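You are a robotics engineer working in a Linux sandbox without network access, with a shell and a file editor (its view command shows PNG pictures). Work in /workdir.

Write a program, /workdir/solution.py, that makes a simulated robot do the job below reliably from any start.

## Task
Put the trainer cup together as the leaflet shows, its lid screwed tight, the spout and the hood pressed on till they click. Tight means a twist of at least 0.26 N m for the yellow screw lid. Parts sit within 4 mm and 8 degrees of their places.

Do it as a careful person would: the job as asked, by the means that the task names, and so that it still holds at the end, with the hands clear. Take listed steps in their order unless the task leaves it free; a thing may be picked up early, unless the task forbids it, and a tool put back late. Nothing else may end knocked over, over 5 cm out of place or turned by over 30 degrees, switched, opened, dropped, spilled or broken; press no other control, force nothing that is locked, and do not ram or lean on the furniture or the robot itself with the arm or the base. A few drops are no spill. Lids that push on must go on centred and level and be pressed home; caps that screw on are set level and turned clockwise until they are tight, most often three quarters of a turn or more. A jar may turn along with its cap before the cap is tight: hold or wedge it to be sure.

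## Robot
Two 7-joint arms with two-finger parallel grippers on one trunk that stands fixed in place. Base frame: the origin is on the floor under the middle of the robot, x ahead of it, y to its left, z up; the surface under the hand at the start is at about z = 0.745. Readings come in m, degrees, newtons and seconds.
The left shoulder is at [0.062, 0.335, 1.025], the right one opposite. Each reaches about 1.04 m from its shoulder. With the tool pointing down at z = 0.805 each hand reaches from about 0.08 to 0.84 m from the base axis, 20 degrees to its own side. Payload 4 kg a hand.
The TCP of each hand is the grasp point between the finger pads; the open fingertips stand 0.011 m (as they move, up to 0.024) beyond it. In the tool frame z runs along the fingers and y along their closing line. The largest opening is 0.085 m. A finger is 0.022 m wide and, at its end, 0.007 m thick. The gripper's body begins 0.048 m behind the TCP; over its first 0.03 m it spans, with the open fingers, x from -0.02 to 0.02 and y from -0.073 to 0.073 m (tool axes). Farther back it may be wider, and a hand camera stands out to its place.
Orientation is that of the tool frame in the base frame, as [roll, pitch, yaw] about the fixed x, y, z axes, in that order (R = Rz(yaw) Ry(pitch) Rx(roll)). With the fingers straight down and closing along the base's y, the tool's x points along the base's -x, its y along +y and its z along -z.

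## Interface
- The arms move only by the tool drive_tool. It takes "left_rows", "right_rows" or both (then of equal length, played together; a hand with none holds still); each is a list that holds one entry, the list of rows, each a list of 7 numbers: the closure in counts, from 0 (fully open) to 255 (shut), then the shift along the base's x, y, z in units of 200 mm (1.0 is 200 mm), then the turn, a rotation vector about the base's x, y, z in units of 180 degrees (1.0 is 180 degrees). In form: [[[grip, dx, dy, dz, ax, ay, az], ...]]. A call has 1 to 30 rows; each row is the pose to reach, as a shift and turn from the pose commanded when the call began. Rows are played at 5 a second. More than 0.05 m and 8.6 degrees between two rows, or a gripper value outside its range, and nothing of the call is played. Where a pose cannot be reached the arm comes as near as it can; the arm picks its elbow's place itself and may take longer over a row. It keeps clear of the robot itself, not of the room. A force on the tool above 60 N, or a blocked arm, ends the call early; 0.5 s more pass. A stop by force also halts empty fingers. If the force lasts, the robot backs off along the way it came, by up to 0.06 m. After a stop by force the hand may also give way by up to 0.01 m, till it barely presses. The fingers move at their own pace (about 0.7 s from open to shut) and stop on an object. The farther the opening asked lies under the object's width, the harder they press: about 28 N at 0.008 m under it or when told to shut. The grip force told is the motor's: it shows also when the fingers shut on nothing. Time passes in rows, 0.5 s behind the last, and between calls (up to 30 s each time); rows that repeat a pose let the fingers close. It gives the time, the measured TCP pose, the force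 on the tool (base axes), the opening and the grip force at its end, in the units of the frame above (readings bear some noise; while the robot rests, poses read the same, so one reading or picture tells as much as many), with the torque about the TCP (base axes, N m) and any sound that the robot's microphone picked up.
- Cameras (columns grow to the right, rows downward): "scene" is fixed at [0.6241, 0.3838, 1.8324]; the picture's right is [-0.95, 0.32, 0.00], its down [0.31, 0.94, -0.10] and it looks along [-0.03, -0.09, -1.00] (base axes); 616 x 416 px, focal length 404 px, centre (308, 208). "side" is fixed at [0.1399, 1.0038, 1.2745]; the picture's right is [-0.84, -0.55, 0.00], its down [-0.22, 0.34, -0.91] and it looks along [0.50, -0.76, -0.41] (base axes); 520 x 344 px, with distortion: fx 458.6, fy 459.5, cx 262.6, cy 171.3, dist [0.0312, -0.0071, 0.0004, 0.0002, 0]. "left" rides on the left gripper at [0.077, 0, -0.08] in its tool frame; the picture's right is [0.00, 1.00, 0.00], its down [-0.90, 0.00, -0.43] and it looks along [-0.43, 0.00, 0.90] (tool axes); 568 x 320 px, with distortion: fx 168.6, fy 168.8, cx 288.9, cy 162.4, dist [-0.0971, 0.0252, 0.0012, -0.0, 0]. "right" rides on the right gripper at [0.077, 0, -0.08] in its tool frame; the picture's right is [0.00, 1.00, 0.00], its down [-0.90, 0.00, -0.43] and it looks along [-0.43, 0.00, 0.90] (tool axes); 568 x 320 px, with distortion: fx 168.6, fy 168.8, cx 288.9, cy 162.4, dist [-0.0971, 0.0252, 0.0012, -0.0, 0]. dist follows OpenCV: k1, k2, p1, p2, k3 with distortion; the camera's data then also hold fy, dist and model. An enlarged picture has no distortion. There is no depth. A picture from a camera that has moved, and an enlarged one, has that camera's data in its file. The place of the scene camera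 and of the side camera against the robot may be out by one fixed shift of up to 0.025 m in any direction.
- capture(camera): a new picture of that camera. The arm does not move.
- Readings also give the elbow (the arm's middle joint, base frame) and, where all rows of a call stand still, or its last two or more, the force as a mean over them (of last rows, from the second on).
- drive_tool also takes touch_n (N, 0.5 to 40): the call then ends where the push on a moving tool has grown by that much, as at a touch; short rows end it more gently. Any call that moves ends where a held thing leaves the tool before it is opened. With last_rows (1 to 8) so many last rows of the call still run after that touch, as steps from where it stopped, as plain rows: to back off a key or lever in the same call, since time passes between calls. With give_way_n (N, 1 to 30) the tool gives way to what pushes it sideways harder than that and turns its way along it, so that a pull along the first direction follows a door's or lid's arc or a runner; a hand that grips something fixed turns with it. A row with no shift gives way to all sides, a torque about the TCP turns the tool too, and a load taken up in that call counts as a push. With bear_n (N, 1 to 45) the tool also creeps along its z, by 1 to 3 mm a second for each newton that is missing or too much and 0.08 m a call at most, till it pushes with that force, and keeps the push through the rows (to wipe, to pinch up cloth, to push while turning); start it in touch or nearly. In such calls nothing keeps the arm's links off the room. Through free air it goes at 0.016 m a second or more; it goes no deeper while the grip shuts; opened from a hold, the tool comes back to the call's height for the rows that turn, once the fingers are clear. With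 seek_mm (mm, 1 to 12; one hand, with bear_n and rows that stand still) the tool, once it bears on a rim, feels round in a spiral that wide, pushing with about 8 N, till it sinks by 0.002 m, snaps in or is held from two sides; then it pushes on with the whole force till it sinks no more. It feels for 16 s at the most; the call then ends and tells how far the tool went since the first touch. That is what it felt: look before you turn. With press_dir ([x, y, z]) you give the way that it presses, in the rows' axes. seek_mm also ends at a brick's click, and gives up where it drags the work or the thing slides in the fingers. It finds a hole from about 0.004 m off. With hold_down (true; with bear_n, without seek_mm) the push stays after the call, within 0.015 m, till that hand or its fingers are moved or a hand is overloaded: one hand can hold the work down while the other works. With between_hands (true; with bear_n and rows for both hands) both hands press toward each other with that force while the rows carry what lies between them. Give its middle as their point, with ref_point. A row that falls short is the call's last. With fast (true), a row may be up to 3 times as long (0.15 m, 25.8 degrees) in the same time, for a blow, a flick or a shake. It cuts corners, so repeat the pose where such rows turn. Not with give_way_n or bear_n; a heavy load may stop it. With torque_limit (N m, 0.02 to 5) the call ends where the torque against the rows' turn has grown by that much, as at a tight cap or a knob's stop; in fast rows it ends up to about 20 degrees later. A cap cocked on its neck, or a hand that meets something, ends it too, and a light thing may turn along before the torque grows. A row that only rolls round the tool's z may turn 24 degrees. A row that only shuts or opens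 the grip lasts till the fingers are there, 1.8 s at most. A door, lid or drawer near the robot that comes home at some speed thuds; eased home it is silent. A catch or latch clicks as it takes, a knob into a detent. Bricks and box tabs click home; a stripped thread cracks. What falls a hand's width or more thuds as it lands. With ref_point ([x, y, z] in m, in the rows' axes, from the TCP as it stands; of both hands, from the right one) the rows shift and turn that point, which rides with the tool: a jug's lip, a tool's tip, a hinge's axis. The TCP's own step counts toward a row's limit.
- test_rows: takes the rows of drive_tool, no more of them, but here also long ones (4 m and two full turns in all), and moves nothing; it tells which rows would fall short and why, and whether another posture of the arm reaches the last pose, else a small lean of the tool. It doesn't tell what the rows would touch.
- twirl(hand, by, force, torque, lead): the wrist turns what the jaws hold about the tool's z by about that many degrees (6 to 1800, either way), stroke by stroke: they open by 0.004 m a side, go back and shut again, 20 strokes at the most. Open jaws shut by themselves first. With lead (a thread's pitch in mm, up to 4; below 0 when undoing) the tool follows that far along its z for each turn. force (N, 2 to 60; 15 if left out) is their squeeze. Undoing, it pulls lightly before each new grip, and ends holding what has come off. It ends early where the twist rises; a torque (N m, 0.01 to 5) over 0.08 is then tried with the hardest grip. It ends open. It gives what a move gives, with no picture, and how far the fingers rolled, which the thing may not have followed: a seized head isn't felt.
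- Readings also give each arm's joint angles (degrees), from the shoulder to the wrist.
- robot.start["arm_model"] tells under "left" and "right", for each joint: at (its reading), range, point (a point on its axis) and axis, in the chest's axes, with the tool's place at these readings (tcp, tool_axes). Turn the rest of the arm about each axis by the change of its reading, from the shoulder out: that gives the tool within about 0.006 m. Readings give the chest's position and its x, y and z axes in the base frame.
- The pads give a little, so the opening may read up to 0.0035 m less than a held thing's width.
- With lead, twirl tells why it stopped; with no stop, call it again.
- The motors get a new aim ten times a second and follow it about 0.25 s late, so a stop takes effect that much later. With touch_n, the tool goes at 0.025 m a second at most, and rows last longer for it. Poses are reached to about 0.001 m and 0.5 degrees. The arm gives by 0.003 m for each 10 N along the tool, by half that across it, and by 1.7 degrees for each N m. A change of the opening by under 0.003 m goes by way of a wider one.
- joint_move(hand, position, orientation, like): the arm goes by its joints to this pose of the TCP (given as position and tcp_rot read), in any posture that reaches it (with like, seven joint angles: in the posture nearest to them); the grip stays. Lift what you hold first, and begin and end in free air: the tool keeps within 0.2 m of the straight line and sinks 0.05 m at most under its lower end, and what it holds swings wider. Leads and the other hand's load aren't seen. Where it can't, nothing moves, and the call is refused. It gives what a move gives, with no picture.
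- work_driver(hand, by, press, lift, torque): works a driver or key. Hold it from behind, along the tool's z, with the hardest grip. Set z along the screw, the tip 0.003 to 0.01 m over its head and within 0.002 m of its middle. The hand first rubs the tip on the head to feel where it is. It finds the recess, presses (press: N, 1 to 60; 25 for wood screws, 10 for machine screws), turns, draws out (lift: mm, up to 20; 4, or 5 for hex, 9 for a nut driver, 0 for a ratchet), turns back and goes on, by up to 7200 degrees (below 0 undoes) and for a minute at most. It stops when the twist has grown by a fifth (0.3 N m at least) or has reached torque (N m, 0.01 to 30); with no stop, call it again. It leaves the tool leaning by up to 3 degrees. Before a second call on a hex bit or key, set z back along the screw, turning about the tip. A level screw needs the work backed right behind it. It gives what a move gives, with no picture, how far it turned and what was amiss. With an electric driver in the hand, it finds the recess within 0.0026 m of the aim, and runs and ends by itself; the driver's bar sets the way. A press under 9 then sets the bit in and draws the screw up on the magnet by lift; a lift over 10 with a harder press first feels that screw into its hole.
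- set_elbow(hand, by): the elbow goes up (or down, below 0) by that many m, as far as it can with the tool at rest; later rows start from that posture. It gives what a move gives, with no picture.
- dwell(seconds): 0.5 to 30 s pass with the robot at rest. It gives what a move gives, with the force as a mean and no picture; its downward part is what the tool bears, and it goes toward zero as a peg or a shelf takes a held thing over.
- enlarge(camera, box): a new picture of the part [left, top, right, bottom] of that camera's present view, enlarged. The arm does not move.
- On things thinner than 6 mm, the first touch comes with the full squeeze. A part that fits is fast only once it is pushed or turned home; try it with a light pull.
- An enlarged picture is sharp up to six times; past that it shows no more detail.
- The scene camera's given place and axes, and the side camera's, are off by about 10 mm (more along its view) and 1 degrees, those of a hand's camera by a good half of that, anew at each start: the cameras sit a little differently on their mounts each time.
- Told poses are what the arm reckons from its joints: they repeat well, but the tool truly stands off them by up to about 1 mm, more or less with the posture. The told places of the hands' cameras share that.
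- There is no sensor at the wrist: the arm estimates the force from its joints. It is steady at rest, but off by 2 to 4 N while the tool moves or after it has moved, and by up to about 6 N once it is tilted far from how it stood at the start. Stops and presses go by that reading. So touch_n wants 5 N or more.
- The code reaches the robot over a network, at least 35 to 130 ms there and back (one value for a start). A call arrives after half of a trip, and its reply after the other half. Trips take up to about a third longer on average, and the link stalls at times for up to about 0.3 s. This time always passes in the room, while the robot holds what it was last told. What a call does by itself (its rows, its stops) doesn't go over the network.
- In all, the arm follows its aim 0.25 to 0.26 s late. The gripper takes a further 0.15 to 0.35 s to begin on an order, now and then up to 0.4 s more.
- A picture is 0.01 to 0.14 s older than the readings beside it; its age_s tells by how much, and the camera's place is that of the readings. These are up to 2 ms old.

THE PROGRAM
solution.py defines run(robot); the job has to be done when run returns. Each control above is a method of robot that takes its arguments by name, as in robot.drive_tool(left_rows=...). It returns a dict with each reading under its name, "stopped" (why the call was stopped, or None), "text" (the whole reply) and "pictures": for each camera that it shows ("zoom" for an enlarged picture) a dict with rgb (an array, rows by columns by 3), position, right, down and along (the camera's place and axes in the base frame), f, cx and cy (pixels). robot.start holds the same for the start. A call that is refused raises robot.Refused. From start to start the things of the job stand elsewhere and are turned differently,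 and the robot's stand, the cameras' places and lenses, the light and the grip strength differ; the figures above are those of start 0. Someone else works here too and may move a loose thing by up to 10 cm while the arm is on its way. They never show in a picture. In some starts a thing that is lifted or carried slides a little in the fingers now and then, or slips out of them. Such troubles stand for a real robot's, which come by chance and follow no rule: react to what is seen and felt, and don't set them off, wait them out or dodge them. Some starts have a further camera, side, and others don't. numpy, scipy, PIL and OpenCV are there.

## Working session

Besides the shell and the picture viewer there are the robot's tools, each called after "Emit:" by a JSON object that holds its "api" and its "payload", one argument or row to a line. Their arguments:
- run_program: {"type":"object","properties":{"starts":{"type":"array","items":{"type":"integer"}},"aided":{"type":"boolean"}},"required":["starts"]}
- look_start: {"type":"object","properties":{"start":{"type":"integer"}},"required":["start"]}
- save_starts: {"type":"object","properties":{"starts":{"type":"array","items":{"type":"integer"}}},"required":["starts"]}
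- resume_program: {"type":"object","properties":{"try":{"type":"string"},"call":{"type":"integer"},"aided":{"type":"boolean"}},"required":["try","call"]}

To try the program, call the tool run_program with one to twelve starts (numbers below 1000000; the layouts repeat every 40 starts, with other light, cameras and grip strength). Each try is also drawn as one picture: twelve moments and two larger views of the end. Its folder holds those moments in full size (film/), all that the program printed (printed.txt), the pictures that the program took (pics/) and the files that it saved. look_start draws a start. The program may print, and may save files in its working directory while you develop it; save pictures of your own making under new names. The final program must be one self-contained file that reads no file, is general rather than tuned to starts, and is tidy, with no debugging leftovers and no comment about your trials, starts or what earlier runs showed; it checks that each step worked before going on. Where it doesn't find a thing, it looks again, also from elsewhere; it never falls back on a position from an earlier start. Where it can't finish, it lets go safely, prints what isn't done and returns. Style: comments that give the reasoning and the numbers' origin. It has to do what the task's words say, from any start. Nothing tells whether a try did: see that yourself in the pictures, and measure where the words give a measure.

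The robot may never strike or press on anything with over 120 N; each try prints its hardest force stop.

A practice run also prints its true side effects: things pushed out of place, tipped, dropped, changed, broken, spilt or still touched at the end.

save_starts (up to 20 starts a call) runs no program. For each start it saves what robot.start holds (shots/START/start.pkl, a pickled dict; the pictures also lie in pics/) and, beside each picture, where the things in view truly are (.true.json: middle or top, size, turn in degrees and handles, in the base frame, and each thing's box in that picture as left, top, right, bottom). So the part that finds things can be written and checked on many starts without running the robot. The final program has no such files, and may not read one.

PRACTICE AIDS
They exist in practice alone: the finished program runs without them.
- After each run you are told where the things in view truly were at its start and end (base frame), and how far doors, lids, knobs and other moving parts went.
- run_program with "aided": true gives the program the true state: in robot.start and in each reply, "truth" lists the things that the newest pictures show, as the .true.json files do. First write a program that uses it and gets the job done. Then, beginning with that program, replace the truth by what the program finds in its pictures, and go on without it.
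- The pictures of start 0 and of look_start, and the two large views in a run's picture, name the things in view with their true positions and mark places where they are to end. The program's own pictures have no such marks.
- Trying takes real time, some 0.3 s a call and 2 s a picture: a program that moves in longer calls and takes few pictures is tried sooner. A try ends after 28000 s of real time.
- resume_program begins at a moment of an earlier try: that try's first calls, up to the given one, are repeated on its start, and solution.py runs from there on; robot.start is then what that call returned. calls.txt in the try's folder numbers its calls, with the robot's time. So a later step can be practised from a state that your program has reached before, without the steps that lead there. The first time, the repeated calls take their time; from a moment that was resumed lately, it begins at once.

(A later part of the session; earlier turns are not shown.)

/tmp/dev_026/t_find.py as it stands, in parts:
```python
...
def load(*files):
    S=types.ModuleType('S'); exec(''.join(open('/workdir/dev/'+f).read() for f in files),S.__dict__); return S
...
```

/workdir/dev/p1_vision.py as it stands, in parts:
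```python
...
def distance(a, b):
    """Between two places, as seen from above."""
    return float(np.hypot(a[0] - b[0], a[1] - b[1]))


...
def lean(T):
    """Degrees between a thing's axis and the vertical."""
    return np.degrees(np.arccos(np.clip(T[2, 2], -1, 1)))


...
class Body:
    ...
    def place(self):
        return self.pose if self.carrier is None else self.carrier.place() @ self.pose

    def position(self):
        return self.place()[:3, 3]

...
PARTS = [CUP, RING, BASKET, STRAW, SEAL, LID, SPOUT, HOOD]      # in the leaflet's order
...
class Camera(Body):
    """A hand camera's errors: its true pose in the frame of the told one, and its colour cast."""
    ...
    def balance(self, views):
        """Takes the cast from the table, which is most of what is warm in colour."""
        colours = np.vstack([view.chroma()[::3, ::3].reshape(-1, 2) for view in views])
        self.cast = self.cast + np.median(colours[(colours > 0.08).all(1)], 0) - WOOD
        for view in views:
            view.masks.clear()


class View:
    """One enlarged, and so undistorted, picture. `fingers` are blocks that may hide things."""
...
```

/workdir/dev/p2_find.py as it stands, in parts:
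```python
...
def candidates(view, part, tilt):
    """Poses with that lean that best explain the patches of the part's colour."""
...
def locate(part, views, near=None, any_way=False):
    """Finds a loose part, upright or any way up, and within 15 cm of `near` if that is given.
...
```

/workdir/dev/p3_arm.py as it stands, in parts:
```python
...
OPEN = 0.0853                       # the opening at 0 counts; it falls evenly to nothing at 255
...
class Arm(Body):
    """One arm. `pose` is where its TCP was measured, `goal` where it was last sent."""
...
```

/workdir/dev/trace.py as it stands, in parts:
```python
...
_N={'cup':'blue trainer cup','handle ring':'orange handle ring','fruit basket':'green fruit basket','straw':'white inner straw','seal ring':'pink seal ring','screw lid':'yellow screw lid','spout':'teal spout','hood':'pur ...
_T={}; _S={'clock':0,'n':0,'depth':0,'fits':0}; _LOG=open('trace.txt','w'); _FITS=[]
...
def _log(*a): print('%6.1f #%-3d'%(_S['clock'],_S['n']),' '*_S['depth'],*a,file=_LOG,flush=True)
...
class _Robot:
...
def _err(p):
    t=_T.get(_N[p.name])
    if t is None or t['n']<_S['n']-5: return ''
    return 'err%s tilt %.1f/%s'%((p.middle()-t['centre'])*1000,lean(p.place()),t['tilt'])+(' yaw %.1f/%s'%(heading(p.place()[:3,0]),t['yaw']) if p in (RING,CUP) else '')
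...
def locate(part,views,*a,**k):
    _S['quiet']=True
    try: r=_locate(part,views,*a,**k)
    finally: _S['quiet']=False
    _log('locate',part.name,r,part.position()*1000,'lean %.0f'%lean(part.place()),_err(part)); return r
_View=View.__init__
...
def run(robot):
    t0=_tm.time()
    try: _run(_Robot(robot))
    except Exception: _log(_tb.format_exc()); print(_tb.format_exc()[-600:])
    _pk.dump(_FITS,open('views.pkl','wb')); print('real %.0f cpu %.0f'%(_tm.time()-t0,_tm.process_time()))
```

Emit:
{"api": "run_program", "payload": {
  "starts": [114],
  "aided": true
}}

```text
start 114: the program ran to its end; ended at 435 s after 271 calls; force stops 0; side effects: none; picture: runs/034_start114/film.png
truly, at the start (base frame, m): blue trainer cup middle [0.685, 0.245, 0.799], turned -145.0 degrees; orange handle ring middle [0.591, 0.379, 0.775], turned 77.0 degrees; green fruit basket middle [0.641, 0.573, 0.777], turned 76.0 degrees; white inner straw middle [0.706, 0.4, 0.813], turned 90.0 degrees; pink seal ring middle [0.517, 0.067, 0.751], turned 66.0 degrees; yellow screw lid middle [0.553, 0.174, 0.767], turned -59.0 degrees; teal spout middle [0.579, 0.251, 0.763], turned 34.0 degrees; purple hood middle [0.77, -0.117, 0.768], turned -12.0 degrees; cream tray middle [0.661, 0.445, 0.764], turned -90.0 degrees; white tray middle [0.661, 0.015, 0.751], turned -90.0 degrees
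truly, at the end (base frame, m): blue trainer cup middle [0.371, 0.243, 0.799], turned 0.0 degrees; orange handle ring middle [0.371, 0.242, 0.809], turned 1.0 degrees; green fruit basket middle [0.372, 0.243, 0.83], turned 53.0 degrees; white inner straw middle [0.371, 0.243, 0.817], turned 82.0 degrees; pink seal ring middle [0.372, 0.243, 0.862], turned 74.0 degrees; yellow screw lid middle [0.371, 0.243, 0.862], turned 127.0 degrees; teal spout middle [0.371, 0.243, 0.89], turned 43.0 degrees; purple hood middle [0.371, 0.243, 0.895], turned 35.0 degrees; cream tray middle [0.661, 0.445, 0.764], turned -90.0 degrees
The trainer cup is together.
real 1133 cpu 19
```

```bash
cd /workdir && ls runs | tail -5; ls runs/008_start*/log.pkl | head -3; python3 - <<'E'
import sys; sys.path.insert(0,'/workdir/dev')
from t_find import *
f=sorted(glob.glob('/workdir/runs/008_start*/log.pkl'))[0]
S=load('p1_vision.py','p2_find.py'); L=pickle.load(open(f,'rb'))
cam=S.Camera(); views=[S.View(e['zoom'],cam,[]) for e in L if e['tag'].startswith('survey')]; cam.balance(views)
print(len(views),cam.cast)
for p in S.PARTS[:3]:
    print(p.name,[len(S.candidates(v,p,0)) for v in views], S.locate(p,views))
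E
grep -v "cam \[" runs/034_start114/trace.txt | cut -c1-200 | head -70
```

```text
031_start113
031_start93
032_start111
033_start111
034_start114
runs/008_start41/log.pkl
runs/008_start42/log.pkl
runs/008_start43/log.pkl
3 [0.02 0.03]
cup [1, 1, 1] False
handle ring [1, 1, 0] False
fruit basket [1, 1, 1] False
   0.0 #0    > explore
   5.8 #1     . joint r 0  [ 319.3 -349.8  999.8] o85.3 g0 F [ 0.3 -0.7  1. ] q [ -5  -3   0 119   0  64  35] el [  4. -33. 144.]  
  13.5 #2     . joint l 0  [ 480.3  400.3 1040.2] o85.3 g0 F [-0.1  0.   1.5] q [-9 17  0 88  0 76  0]   
  15.9 #3     . drive l 9  [ 583.   517.8 1044.1] o85.3 g0 F [-0.9 -1.3  2.3] q [-15  28   7  70  -2  74  -8]   
  18.6 #6     . drive l 10  [ 575.4  320.3 1044.1] o85.3 g0 F [ 0.2 -2.8  1. ] q [-1 23 -2 78  1 71 -2]   
  21.2 #9     . drive l 10  [ 584.2  132.9 1044. ] o85.3 g0 F [ 0.6 -1.   2.2] q [ 14  30 -11  68   5  74   6]   
  24.5 #12    . drive l 13  [ 460.5  123.8 1044.2] o85.3 g0 F [ 1.2 -0.2  0.4] q [  2  20 -28  86   2  73  61]   
  24.5 #14    locate cup True [682.4 248.8 748.6] lean 0 err[-2.5  3.5  3.6] tilt 0.3/0 yaw 0.0/-145.0
  24.5 #14    locate handle ring True [590.3 381.5 751.5] lean 3 err[-1.5  1.5  4.6] tilt 2.7/2 yaw 77.4/77.0
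  24.5 #14    locate fruit basket True [636.8 572.5 749. ] lean 0 err[-4.1 -0.5  3.5] tilt 0.2/0
  24.5 #14    locate seal ring True [519.5  71.7 752. ] lean 11 err[1.6 4.  6.9] tilt 11.2/0
  24.5 #14    locate screw lid True [554.2 178.4 749. ] lean 0 err[1.2 4.4 4. ] tilt 0.1/0
  24.5 #14    locate spout True [578. 254. 749.] lean 0 err[-1.  3.  4.] tilt 0.0/0
  24.5 #14    locate hood True [ 771.3 -110.1  745. ] lean 0 err[1.3 6.9 0. ] tilt 0.0/0
  24.5 #14    FIT 1 cu0.87 cu0.88 cu0.84 cu0.74 cu1.00 cu0.96 cu0.91 cu0.87 ri0.79 ri0.94 ri0.90 ri0.93 ri0.92 ri0.91 ri0.90 ba0.84 ba0.94 ba0.93 ba0.85 ba0.89 ba0.74 ri0.87 ri0.85 ri0.83 ri0.82 ri1.0
  24.5 #14          cup [687.  244.6 745.2] lean 0.3 err[ 2.2 -0.7  0.2] tilt 0.3/0 yaw 0.0/-145.0 
  24.5 #14          handle ring [593.8 380.5 748.8] lean 2.4 err[2.6 0.4 1.9] tilt 2.4/2 yaw 77.1/77.0 
  24.5 #14          fruit basket [644.1 574.  747.3] lean 0.1 err[3.1 0.9 1.8] tilt 0.1/0 
  24.5 #14          seal ring [518.4  65.8 746.6] lean 10.2 err[ 0.5 -1.6  1.5] tilt 10.2/0 
  24.5 #14          screw lid [554.2 173.5 746. ] lean 0.1 err[ 1.2 -0.5  1. ] tilt 0.1/0 
  24.5 #14          spout [580.6 250.9 744.6] lean 0.1 err[ 1.6 -0.1 -0.4] tilt 0.1/0 
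  24.5 #14          hood [ 772.8 -120.6  744.3] lean 0.0 err[ 2.8 -3.7 -0.7] tilt 0.0/0 
  24.5 #14    locate straw True [709.1 400.3 749. ] lean 0 err[3.2 0.3 0.5] tilt 0.1/0
  24.5 #14   > place_cup
  24.5 #14    > pick cup
  24.5 #14     > plan_grip cup
  24.5 #14     < plan_grip [687. 244. 858.] b-8 t0
  34.6 #15     . drive l 15  [686.6 243.7 948.1] o62.4 g0 F [-0.9 -1.8  0.1] q [ 7 50 -1 47  1 83  0]   
  34.6 #16     locate cup True [685.7 244.4 745. ] lean 0 err[ 0.8 -0.6  0. ] tilt 0.1/0 yaw 0.0/-145.0
  34.6 #16     locate handle ring False [593.8 380.5 748.8] lean 2 err[2.6 0.4 1.9] tilt 2.4/2 yaw 77.1/77.0
  34.6 #16     locate seal ring True [514.8  64.4 746.8] lean 7 err[-2.8 -3.   1.8] tilt 6.8/0
  34.6 #16     locate screw lid True [557.7 174.1 747.7] lean 0 err[4.7 0.1 2.7] tilt 0.0/0
  34.6 #16     locate spout True [580.7 250.7 745.4] lean 0 err[ 1.7 -0.3  0.4] tilt 0.0/0
  34.6 #17     FIT 2 cu0.90
  34.6 #17           cup [687.  244.3 747.3] lean 0.3 err[ 2.1 -1.   2.3] tilt 0.3/0 yaw 0.0/-145.0 
  34.6 #17     > plan_grip cup
  34.6 #17     < plan_grip [687. 244. 860.] b-8 t0
  36.2 #18     . drive l 3  [686.6 242.7 885.2] o62.4 g0 F [-0.5 -0.5 -0.5] q [ 7 52 -1 54  1 74  0]   
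  38.3 #19     . drive l 8 {'touch_n': 6} [686.6 242.9 859.6] o62.4 g0 F [ 0.5 -0.7  2. ] q [ 7 53 -1 56  1 70  0]   
  38.3 #19     > close_on cup
  38.3 #20      FIT 3 cu0.87
  38.3 #20            cup [686.8 244.3 746.5] lean 0.5 err[ 2.1 -1.1  1.5] tilt 0.5/0 yaw 0.0/-145.0 
  39.8 #21      . drive l 2  [686.7 242.9 860.1] o48.4 g27 F [ 0.5 -0.6  2. ] q [ 7 53 -1 56  1 70  0]   
  40.7 #22      . drive l 2  [686.3 243.  880.5] o48.4 g26 F [ 0.   0.1 -0.7] q [ 7 52 -1 55  1 73  0]   
  40.7 #22     < close_on True
  40.7 #22    > choose_site
  40.7 #22    < choose_site [376. 242. 745.]
  40.7 #22    > stand cup [376. 242. 745.]
  46.2 #23     . drive l 24  [374.7 240.5 881.8] o48.4 g27 F [ 0.5 -0.3 -1.8] q [ 15  16  -1 123   1  41 -17]   
  48.3 #24     . drive l 10 {'touch_n': 6} [375.6 240.9 860.1] o48.4 g26 F [-0.1 -0.2  0.5] q [ 15  19  -1 124   1  36 -17]  stopped in row 8 (left hand): the force on the tool changed by as much as w
  49.6 #25     . drive l 2  [374.6 240.5 860.4] o62.4 g0 F [ 0.6 -0.6  0.3] q [ 15  19  -1 124   1  36 -17]   
  53.8 #26    . drive l 18  [374.4 240.9 898.4] o62.4 g0 F [-1.7 -2.2 -0.7] q [ -3  16 -22 120   9  45  74]   
  58.4 #28    . drive l 20  [374.8 240.8 898.2] o62.4 g0 F [-1.6 -1.   2. ] q [ 22  14   8 121  -3  44 -61]   
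  60.6 #29    . drive l 8  [374.7 241.6 898. ] o62.4 g0 F [-2.4  0.3  0.8] q [ 27  14  14 122  -5  44 -89]   
  60.6 #30    FIT 4 cu0.82
  60.6 #30          cup [374.7 242.4 746.9] lean 0.2 err[1.6 1.3 1.9] tilt 0.2/0 yaw 8.1/-137.0 
  60.6 #30    FIT 5 ri0.78 ri0.90 ri0.88 ri0.93 ri0.92 ri0.92 ri0.93 ba0.84 ba0.91 ba0.93 ba0.85 ba0.85 ba0.79 ri0.91 ri0.82 ri0.83 ri0.82 ri1.00 ri1.00 li0.82 li0.62 li0.73 li0.71 li0.80 li0.94 li0.8
  60.6 #30          handle ring [592.8 380.7 747.2] lean 2.2 err[1.6 0.6 0.3] tilt 2.2/2 yaw 77.3/77.0 
  60.6 #30          fruit basket [642.6 574.  745.5] lean 0.1 err[1.6 0.9 0. ] tilt 0.1/0 
  60.6 #30          seal ring [518.6  67.  746.7] lean 10.5 err[ 0.6 -0.5  1.6] tilt 10.5/0 
  60.6 #30          screw lid [554.  174.3 745.1] lean 0.1 err[0.9 0.3 0.1] tilt 0.1/0 
  60.6 #30          spout [580.  251.4 743.9] lean 0.1 err[ 1.   0.4 -1.1] tilt 0.1/0 
  60.6 #30          hood [ 772.  -118.2  744.2] lean 0.1 err[ 2.  -1.2 -0.8] tilt 0.1/0 
  60.6 #30          cup [373.4 241.  745.2] lean 0.2 err[ 0.3 -0.1  0.2] tilt 0.2/0 yaw 8.1/-137.0 
  68.8 #31    . joint r 0  [ 399.8  -50.  1000. ] o85.3 g0 F [0.9 0.4 0.5] q [-17  39 -17 127  99 -71 -17] el [ 31. -41. 135.]  
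  72.5 #32    . drive r 14  [373.6 136.7 826.3] o68.4 g0 F [ 1.9 -0.1 -0.3] q [  9  71 -23 119  66 -62  16] el [ 45. -27. 117.]  
  72.5 #34    FIT 6 cu0.98
  72.5 #34   > join handle ring
  72.5 #34    > face_bear
  72.5 #34     > bear_angle
```

View /workdir/runs/034_start114/film.png

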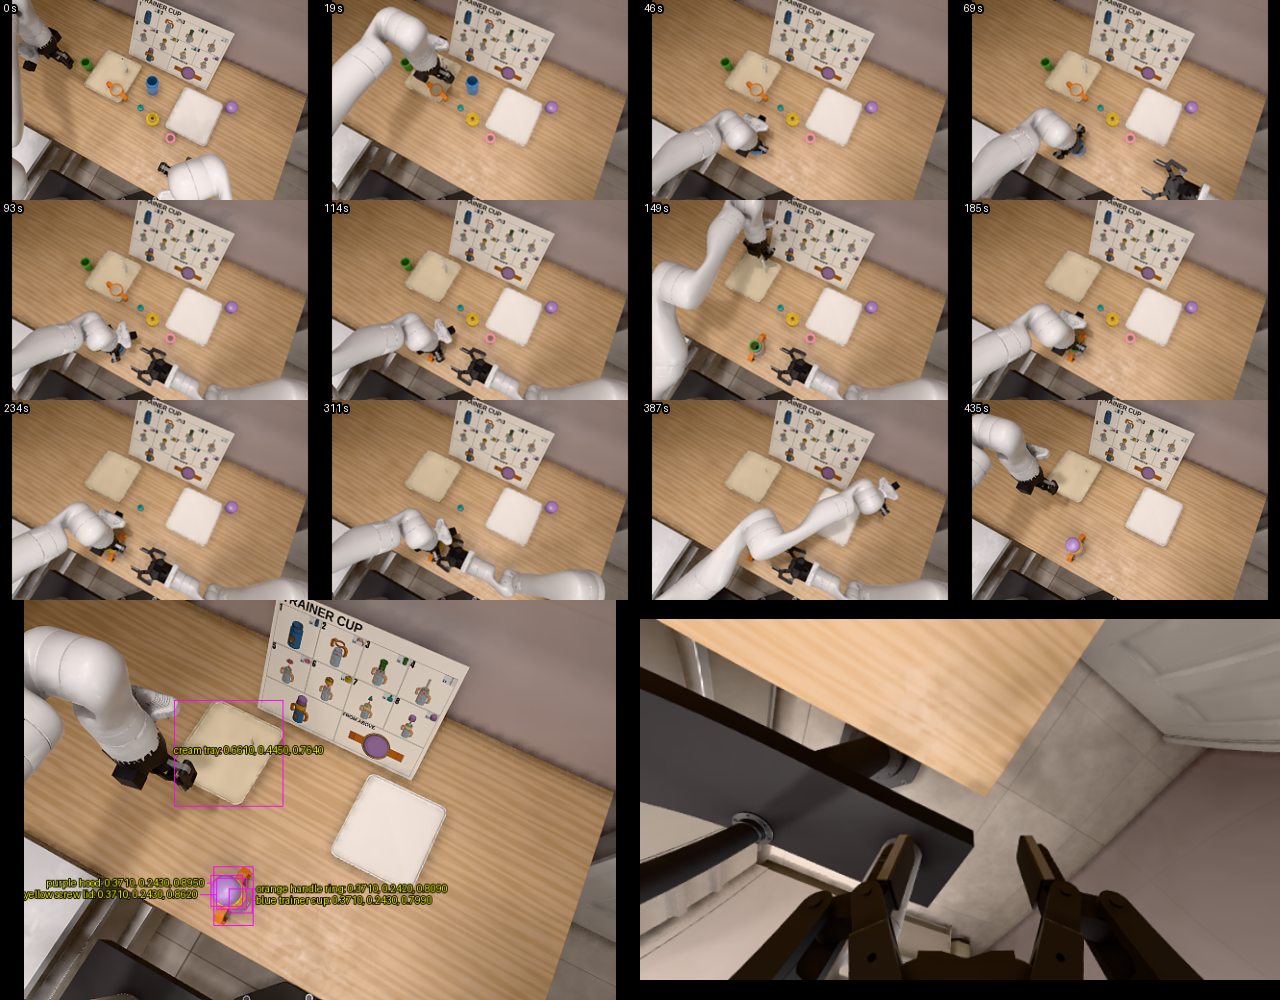

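```bash
cd /workdir; sed -i "s/S.View(e\['zoom'\],cam,\[\])/S.View(e['zoom'],cam,[S.circles((5,0),(5,5))])/" dev/t_find.py && time python3 dev/t_find.py 2>&1 | cut -c1-260; grep -v "cam \[" runs/034_start114/trace.txt | cut -c1-200 | awk '/> join seal/{p=1} p' | head -60; python3 dev/t_lid.py 034_start114 2>&1 | tail -3; cat dev/t_lid.py
```

```text
start41 1.2 0.7 [ 3.   -2.05 -6.74] [ 0.83 -0.52 -0.67] [1 1 0] [0 3 3] [ 1 2 -3] [2 4 1] [-1 -2 1] [ 4 -3 0] [1 0 1] [ 3 -2 1] minshare 0.00
start42 1.3 0.7 [ 2.47 -4.54 -5.79] [-0.5  -0.6   0.32] [ 1 -2 1] [3 1 3] [4 1 2] [ 4 -1 1] [ 3 -1 2] [ 4 0 -2] [ 1 -4 1] [ 1 -3 1] minshare 0.05
start43 1.3 0.7 [-5.52  0.06  6.43] [0.73 0.3  0.3 ] [1 3 1] [1 3 4] [1 3 5] [1 3 1] [ 3 -6 -4] [3 0 1] [1 0 1] [3 0 2] minshare 0.00
start44 1.3 0.7 [  3.31   1.69 -13.5 ] [ 0.39 -0.15  0.18] [ 3 -2 0] [ 3 -1 1] [4 1 2] [4 0 1] [ 3 -2 1] [ 3 -6 -2] [ 4 -3 -1] [ 2 -2 0] minshare 0.71
start45 1.4 0.7 [ -0.57   1.46 -13.4 ] [ 0.94 -0.16  0.33] [ 2 -2 0] [ 1 -1 1] [4 2 1] [3 2 1] [ 0 -3 2] [ 1 -5 -2] [ 1 -2 -1] [ 2 -4 1] minshare 0.56
start47 1.4 0.8 [-4.09 -6.05 -7.48] [-0.52  0.15 -0.51] [ 6 -1 0] [4 2 2] [5 1 1] [6 0 1] [ 4 -4 -1] [ 5 -2 1] [ 5 -4 -1] [ 6 -3 0] minshare 0.39
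start48 1.4 0.8 [ 3.44 -9.58 -0.38] [-0.33 -0.25 -0.25] [5 1 1] [2 2 2] [4 3 2] [5 2 1] [ 5 -1 1] [4 0 0] [5 0 0] [ 5 -3 1] minshare 0.35
start51 1.3 0.8 [ 2.06 -9.47  6.48] [ 0.1  -0.39  0.25] [5 2 1] [3 5 2] [4 4 2] [3 4 1] [ 3 -1 5] [4 1 0] [ 2 -3 0] [ 4 -1 2] minshare 0.48
start53 1.1 0.7 [ 6.28  3.79 -9.22] [-0.14  0.28 -0.15] [2 2 0] [2 4 3] [ 2 1 -1] [2 5 1] [-3 -5 -1] [ 3 -3 -2] [ 12 -10  2] [ 4 -4 -1] minshare 0.08
start60 1.2 0.7 [ 0.29 -4.09  6.03] [-0.09  0.68 -0.1 ] [4 0 1] [3 2 1] [4 3 2] [3 3 1] [ 2 -2 2] [4 1 0] [ 1 -1 -2] [ 2 -3 1] minshare 0.05
start61 1.4 0.8 [ 4.78  1.48 -0.95] [ 0.39 -0.05 -0.31] [ 4 -2 0] [6 1 3] [3 0 0] [5 1 1] [ 3 -1 4] [ 2 -4 -1] [ 1 -2 0] [ 4 -3 0] minshare 0.65
start67 1.3 0.7 [ 1.11 -1.54  4.57] [-0.2   0.82 -0.27] [7 2 1] [5 4 3] [4 3 1] [5 5 1] [ 7 -2 2] [4 2 1] [7 1 0] [ 7 -1 -1] minshare 0.60
 173.2 #110  > join seal ring
 173.2 #110   > pick seal ring
 173.2 #110    > plan_grip seal ring
 173.2 #110    < plan_grip [514.  65. 774.] b-30 t10
 173.2 #110    > park_right
 176.3 #111     . drive r 11  [ 399.6  -50.2 1000.2] o68.4 g0 F [-1.1  0.5 -0.7] q [-18  40 -19 126 100 -70 -17] el [ 31. -42. 135.]  
 184.7 #112     . joint r 0  [ 320.1 -350.   999.9] o68.1 g0 F [-1.6 -0.4  0.6] q [-10  -3  -5 119   0  64  35] el [  4. -33. 144.]  
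 187.8 #113    . drive l 10  [514.1  64.5 864.2] o61.9 g0 F [-2.2 -1.3  0.6] q [ 30  37 -10  91  21  50 -20]   
 187.8 #114    locate cup True [374.1 241.3 747.3] lean 0 err[2.1 0.3 2.3] tilt 0.0/0 yaw 0.0/1.0
 187.8 #114    locate seal ring True [514.5  69.7 748.7] lean 14 err[-1.4  1.8  3.5] tilt 13.9/0
 187.8 #114    locate screw lid True [554.7 175.6 745. ] lean 0 err[1.7 1.6 0. ] tilt 0.0/0
 187.8 #114    locate spout True [580.2 254.4 745. ] lean 0 err[1.2 3.4 0. ] tilt 0.0/0
 187.8 #115    FIT 27 ri0.91
 187.8 #115          seal ring [517.7  67.2 744.6] lean 0.2 err[ 0.7  0.3 -0.4] tilt 0.2/0 
 187.8 #115    > plan_grip seal ring
 187.8 #115    < plan_grip [518.  67. 773.] b-10 t0
 189.9 #116    . drive l 5  [516.4  66.7 786.5] o61.9 g0 F [-2.  -1.4  2.7] q [ 25  47  -9  88  10  46 -27]   
 191.5 #117    . drive l 5 {'touch_n': 6} [516.1  66.4 772.9] o61.9 g0 F [-1.2 -1.8  1.7] q [ 25  48  -9  89  10  44 -27]   
 191.5 #117    > close_on seal ring
 191.5 #118     FIT 28 ri0.94
 191.5 #118           seal ring [517.8  67.4 745.9] lean 1.0 err[0.7 0.4 0.9] tilt 1.0/0 
 192.9 #119     . drive l 2  [516.1  66.4 772.9] o46.8 g23 F [-0.8 -1.7  1.5] q [ 25  48  -9  89  10  44 -27]   
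 193.9 #120     . drive l 2  [516.2  66.8 792.5] o46.8 g24 F [-0.9 -2.6  0.1] q [ 24  46  -9  88  10  46 -27]   
 193.9 #120    < close_on True
 193.9 #120   > offer seal ring [0. 0. 0.]
 198.9 #121    . drive l 22  [371.4 241.1 928.9] o46.8 g23 F [ 0.2 -0.7  1.6] q [  8  12  -9 118   2  51 -18]   
 207.1 #122    . joint r 0  [ 400.   -49.8 1000.1] o68.1 g0 F [-0.5 -0.1  0. ] q [-17  39 -17 126  99 -71 -17] el [ 31. -41. 135.]  
 210.4 #123    . drive r 14  [373.5 136.9 825.8] o68.4 g0 F [-0.4  0.2 -1. ] q [ 10  70 -23 119  66 -63  16] el [ 45. -27. 117.]  
 210.4 #125    FIT 29 ri0.98 ri0.96 cu0.91 0.2s
 210.4 #125          seal ring [372.6 241.7 902.6] lean 1.9 err[0.6 0.9 0.6] tilt 1.9/2 held [ 0.1  0.3 16.1] [-0.1 -2. ]
 210.4 #125          cup [373.4 241.8 745. ] lean 0.0 err[1.4 0.8 0. ] tilt 0.0/0 yaw 0.8/1.0 
 212.1 #126    . drive l 4  [373.2 240.  917. ] o46.8 g24 F [-1.7 -1.1  2.5] q [ 10  13  -9 118   5  49 -22]   
 212.1 #128    FIT 30 ri0.95 ri0.97 cu0.78 0.2s
 212.1 #128          seal ring [374.3 241.4 890.4] lean 0.3 err[1.3 0.4 0.4] tilt 0.3/0 held [ 0.1  0.4 16.4] [ 0.1 -2.4]
 212.1 #128          cup [373.3 241.9 745. ] lean 0.0 err[1.3 0.9 0. ] tilt 0.0/0 yaw 0.8/1.0 
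 213.7 #129    . drive l 3  [372.8 241.  917.1] o46.8 g23 F [-0.8 -1.2  2.5] q [ 10  13  -9 118   5  49 -22]   
 216.1 #130    . drive l 8 {'touch_n': 6} [373.4 241.3 883.2] o46.8 g24 F [-0.5 -1.1  0.4] q [ 11  17  -8 122   7  42 -24]  stopped in row 8 (left hand): the force on the tool changed by as much as wa
 216.1 #130   < offer np.True_
 217.4 #131   . drive l 2  [373.4 241.3 883.1] o61.9 g0 F [-0.3 -1.   0. ] q [ 11  17  -8 122   7  43 -24]   
 217.4 #131   > sits seal ring
 219.3 #132    . drive l 6  [373.1 241.5 927.7] o61.9 g0 F [-1.4 -1.9  0.8] q [  8  12  -9 118   2  50 -18]   
 219.3 #134    FIT 31 ri1.00 ri0.97 cu0.60 0.2s
 219.3 #134          seal ring [375.1 242.4 855.9] lean 1.0 err[ 1.1  0.3 -0.1] tilt 1.0/0 
 219.3 #134          cup [373.9 241.7 745. ] lean 0.0 err[1.9 0.7 0. ] tilt 0.0/0 yaw 0.9/1.0 
 219.3 #134   < sits True
 219.3 #134  > join screw lid
 219.3 #134   > pick screw lid
 219.3 #134    > plan_grip screw lid
 219.3 #134    < plan_grip [554. 174. 780.] b-18 t0
 222.4 #135    . drive l 10  [553.5 174.2 869.4] o73.3 g0 F [-0.8 -0.8  0.8] q [ 12  38 -10  87   8  56  -6]   
 222.4 #136    locate cup False [373.9 241.7 745. ] lean 0 err[1.9 0.7 0. ] tilt 0.0/0 yaw 0.9/1.0
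 222.4 #136    locate screw lid True [553.8 174.1 745.9] lean 0 err[0.9 0.1 0.9] tilt 0.0/0
 222.4 #136    locate spout True [579.7 251.7 745. ] lean 0 err[0.7 0.7 0. ] tilt 0.0/0
 222.4 #137    FIT 32 li0.99
 222.4 #137          screw lid [554.7 174.1 747. ] lean 0.1 err[1.7 0.1 2. ] tilt 0.1/0 
 222.4 #137    > plan_grip screw lid
 222.4 #137    < plan_grip [555. 174. 782.] b-18 t0
 223.9 #138    . drive l 3  [553.3 173.3 819.1] o73.3 g0 F [-1.1 -1.5  0.9] q [ 12  43 -10  89   9  49  -7]   
 226.5 #139    . drive l 10 {'touch_n': 6} [553.5 173.4 782.2] o73.3 g0 F [-1.5 -0.1  2.8] q [12 46 -9 90  9 44 -7]   
 226.5 #139    > close_on screw lid
034_start114 154 (-41.0, 2.0, 317.0, 2.0, 0.868)
034_start114 221 (128.0, 1.0, 127.0, 1.0, 0.862)
034_start114 265 (127.0, 0.0, 127.0, 1.0, 0.862)
import sys; sys.path.insert(0,'/workdir/dev')
from t_shape import *
for run in sys.argv[1:]:
    last=None
    for f in views_of(run):
        t=f['truth']; l=t.get(N['screw lid']); c=t.get(N['cup']); r=t.get(N['handle ring'])
        if l and abs(l['centre'][0]-c['centre'][0])<.01 and abs(l['centre'][1]-c['centre'][1])<.01:
            s=(l['yaw'],c['yaw'],(l['yaw']-c['yaw'])%360,r['yaw'],l['centre'][2])
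            if s!=last: print(run,f['n'],s)
            last=s
real	0m25.383s
user	0m27.354s
sys	0m0.762s
```

```bash
cd /workdir && cat > dev/drop.py <<'E'


# ================================================================ DEV ONLY: forced drops, to practise the recovery
_START=int(_os.getcwd().split('start')[-1]); _rng=np.random.default_rng(_START+@SEED@)
_PENDING=set(@PARTS@); _NEAR=@NEAR@
_travel0=Arm.travel; _play0=Arm.play
def _travel1(s,*a,**k):
    p=s.load()
    if p and p.name in _PENDING: _PENDING.discard(p.name); _S['armed']=p
    return _travel0(s,*a,**k)
def _play1(s,poses,**o):
    p=_S.pop('armed',None)
    if p:
        d=np.array([distance(T[:3,3],poses[-1][:3,3]) for T in poses])
        if _rng.random()<_NEAR: k=int(np.argmax(d<_rng.uniform(.0,.06)))-2
        else: k=int(_rng.integers(0,len(poses)-2))
        _S['drop']=[max(k,0),p,s.width]
    return _play0(s,poses,**o)
Arm.travel=_travel1; Arm.play=_play1
_get0=_Robot.__getattr__
def _get1(s,k):
    f=_get0(s,k)
    def g(**kw):
        if k=='drive_tool' and _S.get('drop'):
            rows=kw['left_rows'][0]; n,p,w=_S['drop']
            if n>=len(rows): _S['drop'][0]-=len(rows); return f(**kw)
            _S['drop']=None; shut=rows[0][0]; wide=int(255*(1-(w+.006)/OPEN))
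            r=f(left_rows=[[[wide if i>=n else shut,*row[1:]] for i,row in enumerate(rows[:n+3])]])
            r=f(left_rows=[[[wide,0,0,0,0,0,0]]*5+[[shut,0,0,0,0,0,0]]*2])
            _log('FORCED DROP',p.name,np.array(r['left_position'])*1000); r['stopped']='stopped (forced drop of %s)'%p.name
            return r
        return f(**kw)
    return g
_Robot.__getattr__=_get1
E
cat > dev/build.sh <<'E'
#!/bin/bash
# build.sh | build.sh final | build.sh drop "PARTS expr" NEAR SEED
cd /workdir/dev
if [ "$1" = final ]; then cat p1_vision.py p2_find.py p3_arm.py p4_job.py > ../solution.py
else cat p1_vision.py p2_find.py p3_arm.py p4_job.py trace.py > ../solution.py; fi
if [ "$1" = drop ]; then sed -e "s/@PARTS@/$2/" -e "s/@NEAR@/$3/" -e "s/@SEED@/$4/" drop.py >> ../solution.py; fi
python3 -m py_compile ../solution.py && wc -l ../solution.py
E
python3 - <<'E'
import re
s=open('/workdir/dev/trace.py').read()
s=s.replace("_log('locate',part.name,r,part.position()*1000,'lean %.0f'%lean(part.place()),_err(part)); return r","_log('locate',part.name,r,part.position()*1000,'lean %.0f'%lean(part.place()),_err(part),(_T.get(_N[part.name]) or {}).get('centre') if k.get('any_way') else ''); return r")
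s=s.replace("    _pk.dump(_FITS,open('views.pkl','wb')); print(","    _pk.dump(_FITS,open('views.pkl','wb')); print(")
open('/workdir/dev/trace.py','w').write(s)
E
dev/build.sh drop "[p.name for p in PARTS]" 0.3 0
python3 - <<'E'
import json,glob
t=json.load(open(glob.glob('/workdir/shots/1/pics/*scene.true.json')[0])) if glob.glob('/workdir/shots/1/pics/*scene.true.json') else None
print(str(t)[:900])
E
```

```text
1699 ../solution.py
{'time_s': 0.0, 'things': [{'name': 'blue trainer cup', 'centre': [0.5, 0.177, 0.799], 'size': [0.058, 0.058, 0.108], 'yaw': 129.0, 'tilt': 0, 'foot_top_z': [0.745, 0.853], 'box': [325, 182, 352, 221]}, {'name': 'orange handle ring', 'centre': [0.449, 0.526, 0.775], 'size': [0.12, 0.06, 0.056], 'yaw': 132.0, 'tilt': 2, 'foot_top_z': [0.745, 0.806], 'box': [164, 178, 216, 213]}, {'name': 'green fruit basket', 'centre': [0.431, 0.314, 0.777], 'size': [0.048, 0.048, 0.063], 'yaw': -128.0, 'tilt': 0, 'foot_top_z': [0.745, 0.808], 'box': [264, 205, 285, 232]}, {'name': 'white inner straw', 'centre': [0.579, 0.424, 0.813], 'size': [0.024, 0.024, 0.129], 'yaw': 77.0, 'tilt': 0, 'foot_top_z': [0.749, 0.878], 'box': [240, 151, 250, 163]}, {'name': 'pink seal ring', 'centre': [0.43, 0.0, 0.753], 'size': [0.048, 0.048, 0.012], 'yaw': 15.0, 'tilt': 10, 'foot_top_z': [0.743, 0.764], 'box': [396, 241,
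```

Emit:
{"api": "run_program", "payload": {
  "starts": [115,116,117,118,119,120],
  "aided": true
}}

```text
start 115: the program ran to its end; ended at 737 s after 401 calls; force stops 0; side effects: trainer lid is still touched; picture: runs/035_start115/film.png
truly, at the start (base frame, m): blue trainer cup middle [0.441, 0.34, 0.799], turned -121.0 degrees; orange handle ring middle [0.574, 0.305, 0.773], turned 85.0 degrees; green fruit basket middle [0.621, 0.557, 0.78], turned 81.0 degrees; white inner straw middle [0.606, 0.45, 0.813], turned 90.0 degrees; pink seal ring middle [0.693, 0.014, 0.754], turned -22.0 degrees; yellow screw lid middle [0.615, 0.201, 0.767], turned -6.0 degrees; teal spout middle [0.493, 0.202, 0.763], turned 161.0 degrees; purple hood middle [0.543, 0.127, 0.772], turned 92.0 degrees; white tray middle [0.563, 0.063, 0.751], turned -89.0 degrees; cream tray middle [0.561, 0.495, 0.764], turned -90.0 degrees
truly, at the end (base frame, m): blue trainer cup middle [0.278, 0.209, 0.799], turned -2.0 degrees; orange handle ring middle [0.278, 0.209, 0.809], turned 178.0 degrees; green fruit basket middle [0.279, 0.207, 0.83], turned 85.0 degrees; white inner straw middle [0.278, 0.208, 0.817], turned 33.0 degrees; pink seal ring middle [0.279, 0.207, 0.862], turned 23.0 degrees; yellow screw lid middle [0.37, 0.106, 1.026], turned -88.0 degrees; teal spout middle [0.493, 0.202, 0.763], turned 161.0 degrees; purple hood middle [0.543, 0.127, 0.772], turned 92.0 degrees; white tray middle [0.563, 0.063, 0.751], turned -89.0 degrees
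While standing the cup: the left hand was stopped (forced drop of cup).
While putting on the handle ring: the left hand was stopped (forced drop of handle ring).
While putting on the fruit basket: the left hand was stopped (forced drop of fruit basket).
While putting on the straw: the left hand was stopped (forced drop of straw).
While putting on the seal ring: the left hand was stopped (forced drop of seal ring).
While putting on the screw lid: the left hand was stopped (forced drop of screw lid).
While putting on the screw lid: the left arm fell short.
While putting on the screw lid: it found no way there; nothing moved.
While putting on the screw lid: it found no way there; nothing moved.
While putting on the screw lid: it found no way there; nothing moved.
Clearing the hands: it found no way there; nothing moved
Not done: putting on the screw lid, tightening the lid, putting on the spout, putting on the hood
real 1025 cpu 51

start 116: the program ran to its end; ended at 1000 s after 512 calls; force stops 0; side effects: trainer lid is still touched; picture: runs/035_start116/film.png
truly, at the start (base frame, m): blue trainer cup middle [0.678, 0.314, 0.799], turned 127.0 degrees; orange handle ring middle [0.671, 0.623, 0.775], turned 111.0 degrees; green fruit basket middle [0.424, 0.537, 0.777], turned 16.0 degrees; white inner straw middle [0.658, 0.512, 0.813], turned 88.0 degrees; pink seal ring middle [0.513, 0.078, 0.756], turned 156.0 degrees; yellow screw lid middle [0.5, 0.354, 0.767], turned -64.0 degrees; teal spout middle [0.489, 0.229, 0.763], turned -80.0 degrees; purple hood middle [0.624, 0.065, 0.772], turned -174.0 degrees; white tray middle [0.599, 0.091, 0.751], turned -90.0 degrees; cream tray middle [0.615, 0.559, 0.764], turned -92.0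 degrees
truly, at the end (base frame, m): blue trainer cup middle [0.283, 0.21, 0.799], turned -1.0 degrees; orange handle ring middle [0.283, 0.209, 0.809], turned -3.0 degrees; green fruit basket middle [0.283, 0.209, 0.83], turned -8.0 degrees; white inner straw middle [0.282, 0.21, 0.817], turned 64.0 degrees; pink seal ring middle [0.283, 0.209, 0.862], turned -146.0 degrees; yellow screw lid middle [0.444, 0.148, 1.031], turned -74.0 degrees; teal spout middle [0.489, 0.229, 0.763], turned -80.0 degrees; purple hood middle [0.624, 0.065, 0.772], turned -174.0 degrees; white tray middle [0.599, 0.091, 0.751], turned -90.0 degrees
While standing the cup: the left hand was stopped (forced drop of cup).
While standing the cup: the left hand was stopped in row 9 (left hand): the held thing left the tool; the commanded pose is now the measured one.
While putting on the handle ring: the left hand was stopped in row 30 (left hand): the held thing left the tool; the commanded pose is now the measured one.
While putting on the fruit basket: the left hand was stopped (forced drop of fruit basket).
While putting on the straw: the left hand was stopped (forced drop of straw).
While putting on the straw: the straw is nowhere to be seen.
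While putting on the straw: the straw is nowhere to be seen.
While putting on the seal ring: the left hand was stopped (forced drop of seal ring).
While putting on the screw lid: the left hand was stopped (forced drop of screw lid).
While putting on the screw lid: the left arm fell short.
While putting on the screw lid: it found no way there; nothing moved.
While putting on the screw lid: it found no way there; nothing moved.
While putting on the screw lid: it found no way there; nothing moved.
Clearing the hands: it found no way there; nothing moved
Not done: putting on the screw lid, tightening the lid, putting on the spout, putting on the hood
real 1443 cpu 167

start 117: the program ran to its end; ended at 1427 s after 762 calls; force stops 0; side effects: trainer hood is still touched; picture: runs/035_start117/film.png
truly, at the start (base frame, m): blue trainer cup middle [0.556, 0.412, 0.799], turned 59.0 degrees; orange handle ring middle [0.552, 0.639, 0.777], turned 136.0 degrees; green fruit basket middle [0.389, 0.43, 0.777], turned -142.0 degrees; white inner straw middle [0.606, 0.55, 0.813], turned 90.0 degrees; pink seal ring middle [0.412, 0.186, 0.751], turned 94.0 degrees; yellow screw lid middle [0.518, 0.145, 0.771], turned 90.0 degrees; teal spout middle [0.702, 0.079, 0.763], turned 7.0 degrees; purple hood middle [0.613, 0.145, 0.772], turned 90.0 degrees; white tray middle [0.568, 0.19, 0.751], turned -90.0 degrees; cream tray middle [0.561, 0.595, 0.764], turned -90.0 degrees
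truly, at the end (base frame, m): blue trainer cup middle [0.274, 0.21, 0.799], turned -3.0 degrees; orange handle ring middle [0.274, 0.209, 0.809], turned 175.0 degrees; green fruit basket middle [0.275, 0.208, 0.83], turned -35.0 degrees; white inner straw middle [0.275, 0.209, 0.817], turned 63.0 degrees; pink seal ring middle [0.275, 0.209, 0.862], turned 114.0 degrees; yellow screw lid middle [0.274, 0.209, 0.862], turned -75.0 degrees; teal spout middle [0.274, 0.21, 0.89], turned 33.0 degrees; purple hood middle [0.392, 0.107, 1.028], turned 131.0 degrees; white tray middle [0.568, 0.19, 0.751], turned -90.0 degrees
While standing the cup: the left hand was stopped (forced drop of cup).
While putting on the handle ring: the left hand was stopped (forced drop of handle ring).
While putting on the fruit basket: the left hand was stopped (forced drop of fruit basket).
While putting on the straw: the left hand was stopped (forced drop of straw).
While putting on the straw: the straw is nowhere to be seen.
While putting on the straw: the straw is nowhere to be seen.
While putting on the seal ring: the left hand was stopped (forced drop of seal ring).
While putting on the screw lid: the left hand was stopped (forced drop of screw lid).
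While putting on the spout: the left hand was stopped (forced drop of spout).
While putting on the hood: the left hand was stopped (forced drop of hood).
While putting on the hood: the left arm fell short.
While putting on the hood: it found no way there; nothing moved.
While putting on the hood: it found no way there; nothing moved.
While putting on the hood: it found no way there; nothing moved.
Clearing the hands: it found no way there; nothing moved
Not done: putting on the hood
real 2179 cpu 184

start 118: the program ran to its end; ended at 1860 s after 1020 calls; force stops 0; side effects: none; picture: runs/035_start118/film.png
truly, at the start (base frame, m): blue trainer cup middle [0.709, 0.219, 0.799], turned 169.0 degrees; orange handle ring middle [0.602, 0.545, 0.775], turned -26.0 degrees; green fruit basket middle [0.627, 0.26, 0.777], turned -173.0 degrees; white inner straw middle [0.752, 0.474, 0.813], turned 102.0 degrees; pink seal ring middle [0.763, 0.34, 0.751], turned 2.0 degrees; yellow screw lid middle [0.675, 0.017, 0.771], turned 117.0 degrees; teal spout middle [0.8, 0.265, 0.763], turned 55.0 degrees; purple hood middle [0.715, 0.131, 0.772], turned -24.0 degrees; cream tray middle [0.699, 0.509, 0.764], turned -78.0 degrees
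truly, at the end (base frame, m): blue trainer cup middle [0.427, 0.207, 0.799], turned -15.0 degrees; orange handle ring middle [0.428, 0.206, 0.809], turned 166.0 degrees; green fruit basket middle [0.426, 0.208, 0.83], turned 172.0 degrees; white inner straw middle [0.427, 0.207, 0.817], turned 40.0 degrees; pink seal ring middle [0.427, 0.207, 0.862], turned 16.0 degrees; yellow screw lid middle [0.427, 0.207, 0.862], turned -174.0 degrees; teal spout middle [0.427, 0.207, 0.89], turned -85.0 degrees; purple hood middle [0.427, 0.207, 0.895], turned 2.0 degrees; cream tray middle [0.699, 0.509, 0.764], turned -78.0 degrees
While standing the cup: the left hand was stopped (forced drop of cup).
While putting on the handle ring: the left hand was stopped (forced drop of handle ring).
While putting on the handle ring: the handle ring could not be picked up.
While putting on the fruit basket: the left hand was stopped (forced drop of fruit basket).
While putting on the straw: the left hand was stopped (forced drop of straw).
While putting on the seal ring: the left hand was stopped (forced drop of seal ring).
While putting on the screw lid: the left hand was stopped (forced drop of screw lid).
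While putting on the spout: the left hand was stopped (forced drop of spout).
While putting on the spout: it found no way there; nothing moved.
While putting on the hood: the left hand was stopped (forced drop of hood).
The trainer cup is together.
real 2876 cpu 133

start 119: the program ran to its end; ended at 3229 s after 1729 calls; force stops 0; side effects: none; picture: runs/035_start119/film.png
truly, at the start (base frame, m): blue trainer cup middle [0.555, 0.339, 0.799], turned 150.0 degrees; orange handle ring middle [0.437, 0.309, 0.773], turned -89.0 degrees; green fruit basket middle [0.465, 0.584, 0.78], turned 85.0 degrees; white inner straw middle [0.584, 0.544, 0.813], turned 118.0 degrees; pink seal ring middle [0.642, 0.318, 0.751], turned 8.0 degrees; yellow screw lid middle [0.559, 0.068, 0.771], turned 3.0 degrees; teal spout middle [0.636, 0.389, 0.763], turned -1.0 degrees; purple hood middle [0.645, 0.057, 0.772], turned -26.0 degrees; white tray middle [0.562, 0.113, 0.751], turned -84.0 degrees; cream tray middle [0.523, 0.562, 0.764], turned -62.0 degrees
truly, at the end (base frame, m): blue trainer cup middle [0.21, 0.231, 0.773], turned -72.0 degrees; orange handle ring middle [0.27, 0.27, 0.768], turned 103.0 degrees; green fruit basket middle [0.247, 0.242, 0.771], turned -72.0 degrees; white inner straw middle [0.237, 0.238, 0.767], turned -55.0 degrees; pink seal ring middle [0.301, 0.277, 0.751], turned -47.0 degrees; yellow screw lid middle [0.559, 0.068, 0.771], turned 3.0 degrees; teal spout middle [0.636, 0.389, 0.763], turned -1.0 degrees; purple hood middle [0.645, 0.057, 0.772], turned -26.0 degrees; white tray middle [0.562, 0.113, 0.751], turned -84.0 degrees
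While standing the cup: the left hand was stopped (forced drop of cup).
While putting on the handle ring: the left hand was stopped (forced drop of handle ring).
While putting on the handle ring: the handle ring could not be picked up.
While putting on the handle ring: the left arm fell short.
While putting on the fruit basket: the left hand was stopped (forced drop of fruit basket).
While putting on the straw: the left hand was stopped (forced drop of straw).
While putting on the straw: it found no way there; nothing moved.
While putting on the seal ring: the left hand was stopped (forced drop of seal ring).
While putting on the seal ring: the seal ring could not be picked up.
While putting on the seal ring: the seal ring could not be picked up.
While putting on the seal ring: the seal ring could not be picked up.
While putting on the seal ring: the seal ring could not be picked up.
Not done: putting on the seal ring, putting on the screw lid, tightening the lid, putting on the spout, putting on the hood
real 3707 cpu 296

start 120: the program ran to its end; ended at 907 s after 464 calls; force stops 0; side effects: trainer straw is still touched; picture: runs/035_start120/film.png
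truly, at the start (base frame, m): blue trainer cup middle [0.581, 0.261, 0.799], turned -79.0 degrees; orange handle ring middle [0.518, 0.459, 0.775], turned -159.0 degrees; green fruit basket middle [0.692, 0.628, 0.777], turned 35.0 degrees; white inner straw middle [0.701, 0.46, 0.813], turned 96.0 degrees; pink seal ring middle [0.739, 0.307, 0.751], turned -123.0 degrees; yellow screw lid middle [0.568, -0.068, 0.767], turned -116.0 degrees; teal spout middle [0.545, 0.191, 0.763], turned -129.0 degrees; purple hood middle [0.76, -0.07, 0.768], turned -130.0 degrees; cream tray middle [0.652, 0.5, 0.764], turned -84.0 degrees; white tray middle [0.661, 0.065, 0.751], turned -90.0 degrees
truly, at the end (base frame, m): blue trainer cup middle [0.353, 0.207, 0.799], turned 0.0 degrees; orange handle ring middle [0.353, 0.206, 0.809], turned 0.0 degrees; green fruit basket middle [0.353, 0.206, 0.83], turned 12.0 degrees; white inner straw middle [0.482, 0.254, 0.861], turned 43.0 degrees; pink seal ring middle [0.739, 0.307, 0.751], turned -123.0 degrees; yellow screw lid middle [0.568, -0.068, 0.767], turned -116.0 degrees; teal spout middle [0.545, 0.191, 0.763], turned -129.0 degrees; purple hood middle [0.76, -0.07, 0.768], turned -130.0 degrees; white tray middle [0.661, 0.065, 0.751], turned -90.0 degrees; cream tray middle [0.652, 0.5, 0.764], turned -84.0 degrees; trainer cup leaflet middle [0.889, 0.248, 0.878], turned -90.0 degrees
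While standing the cup: the left hand was stopped (forced drop of cup).
While putting on the handle ring: the left hand was stopped (forced drop of handle ring).
While putting on the fruit basket: the left hand was stopped (forced drop of fruit basket).
While putting on the fruit basket: the left hand was stopped in row 11 (left hand): the held thing left the tool; the commanded pose is now the measured one.
While putting on the straw: the left hand was stopped (forced drop of straw).
While putting on the straw: the left hand was stopped in row 10 (left hand): the held thing left the tool; the commanded pose is now the measured one.
While putting on the straw: the left arm fell short.
While putting on the straw: it found no way there; nothing moved.
While putting on the straw: it found no way there; nothing moved.
Clearing the hands: the left arm fell short
Not done: putting on the straw, putting on the seal ring, putting on the screw lid, tightening the lid, putting on the spout, putting on the hood
real 1208 cpu 90
```

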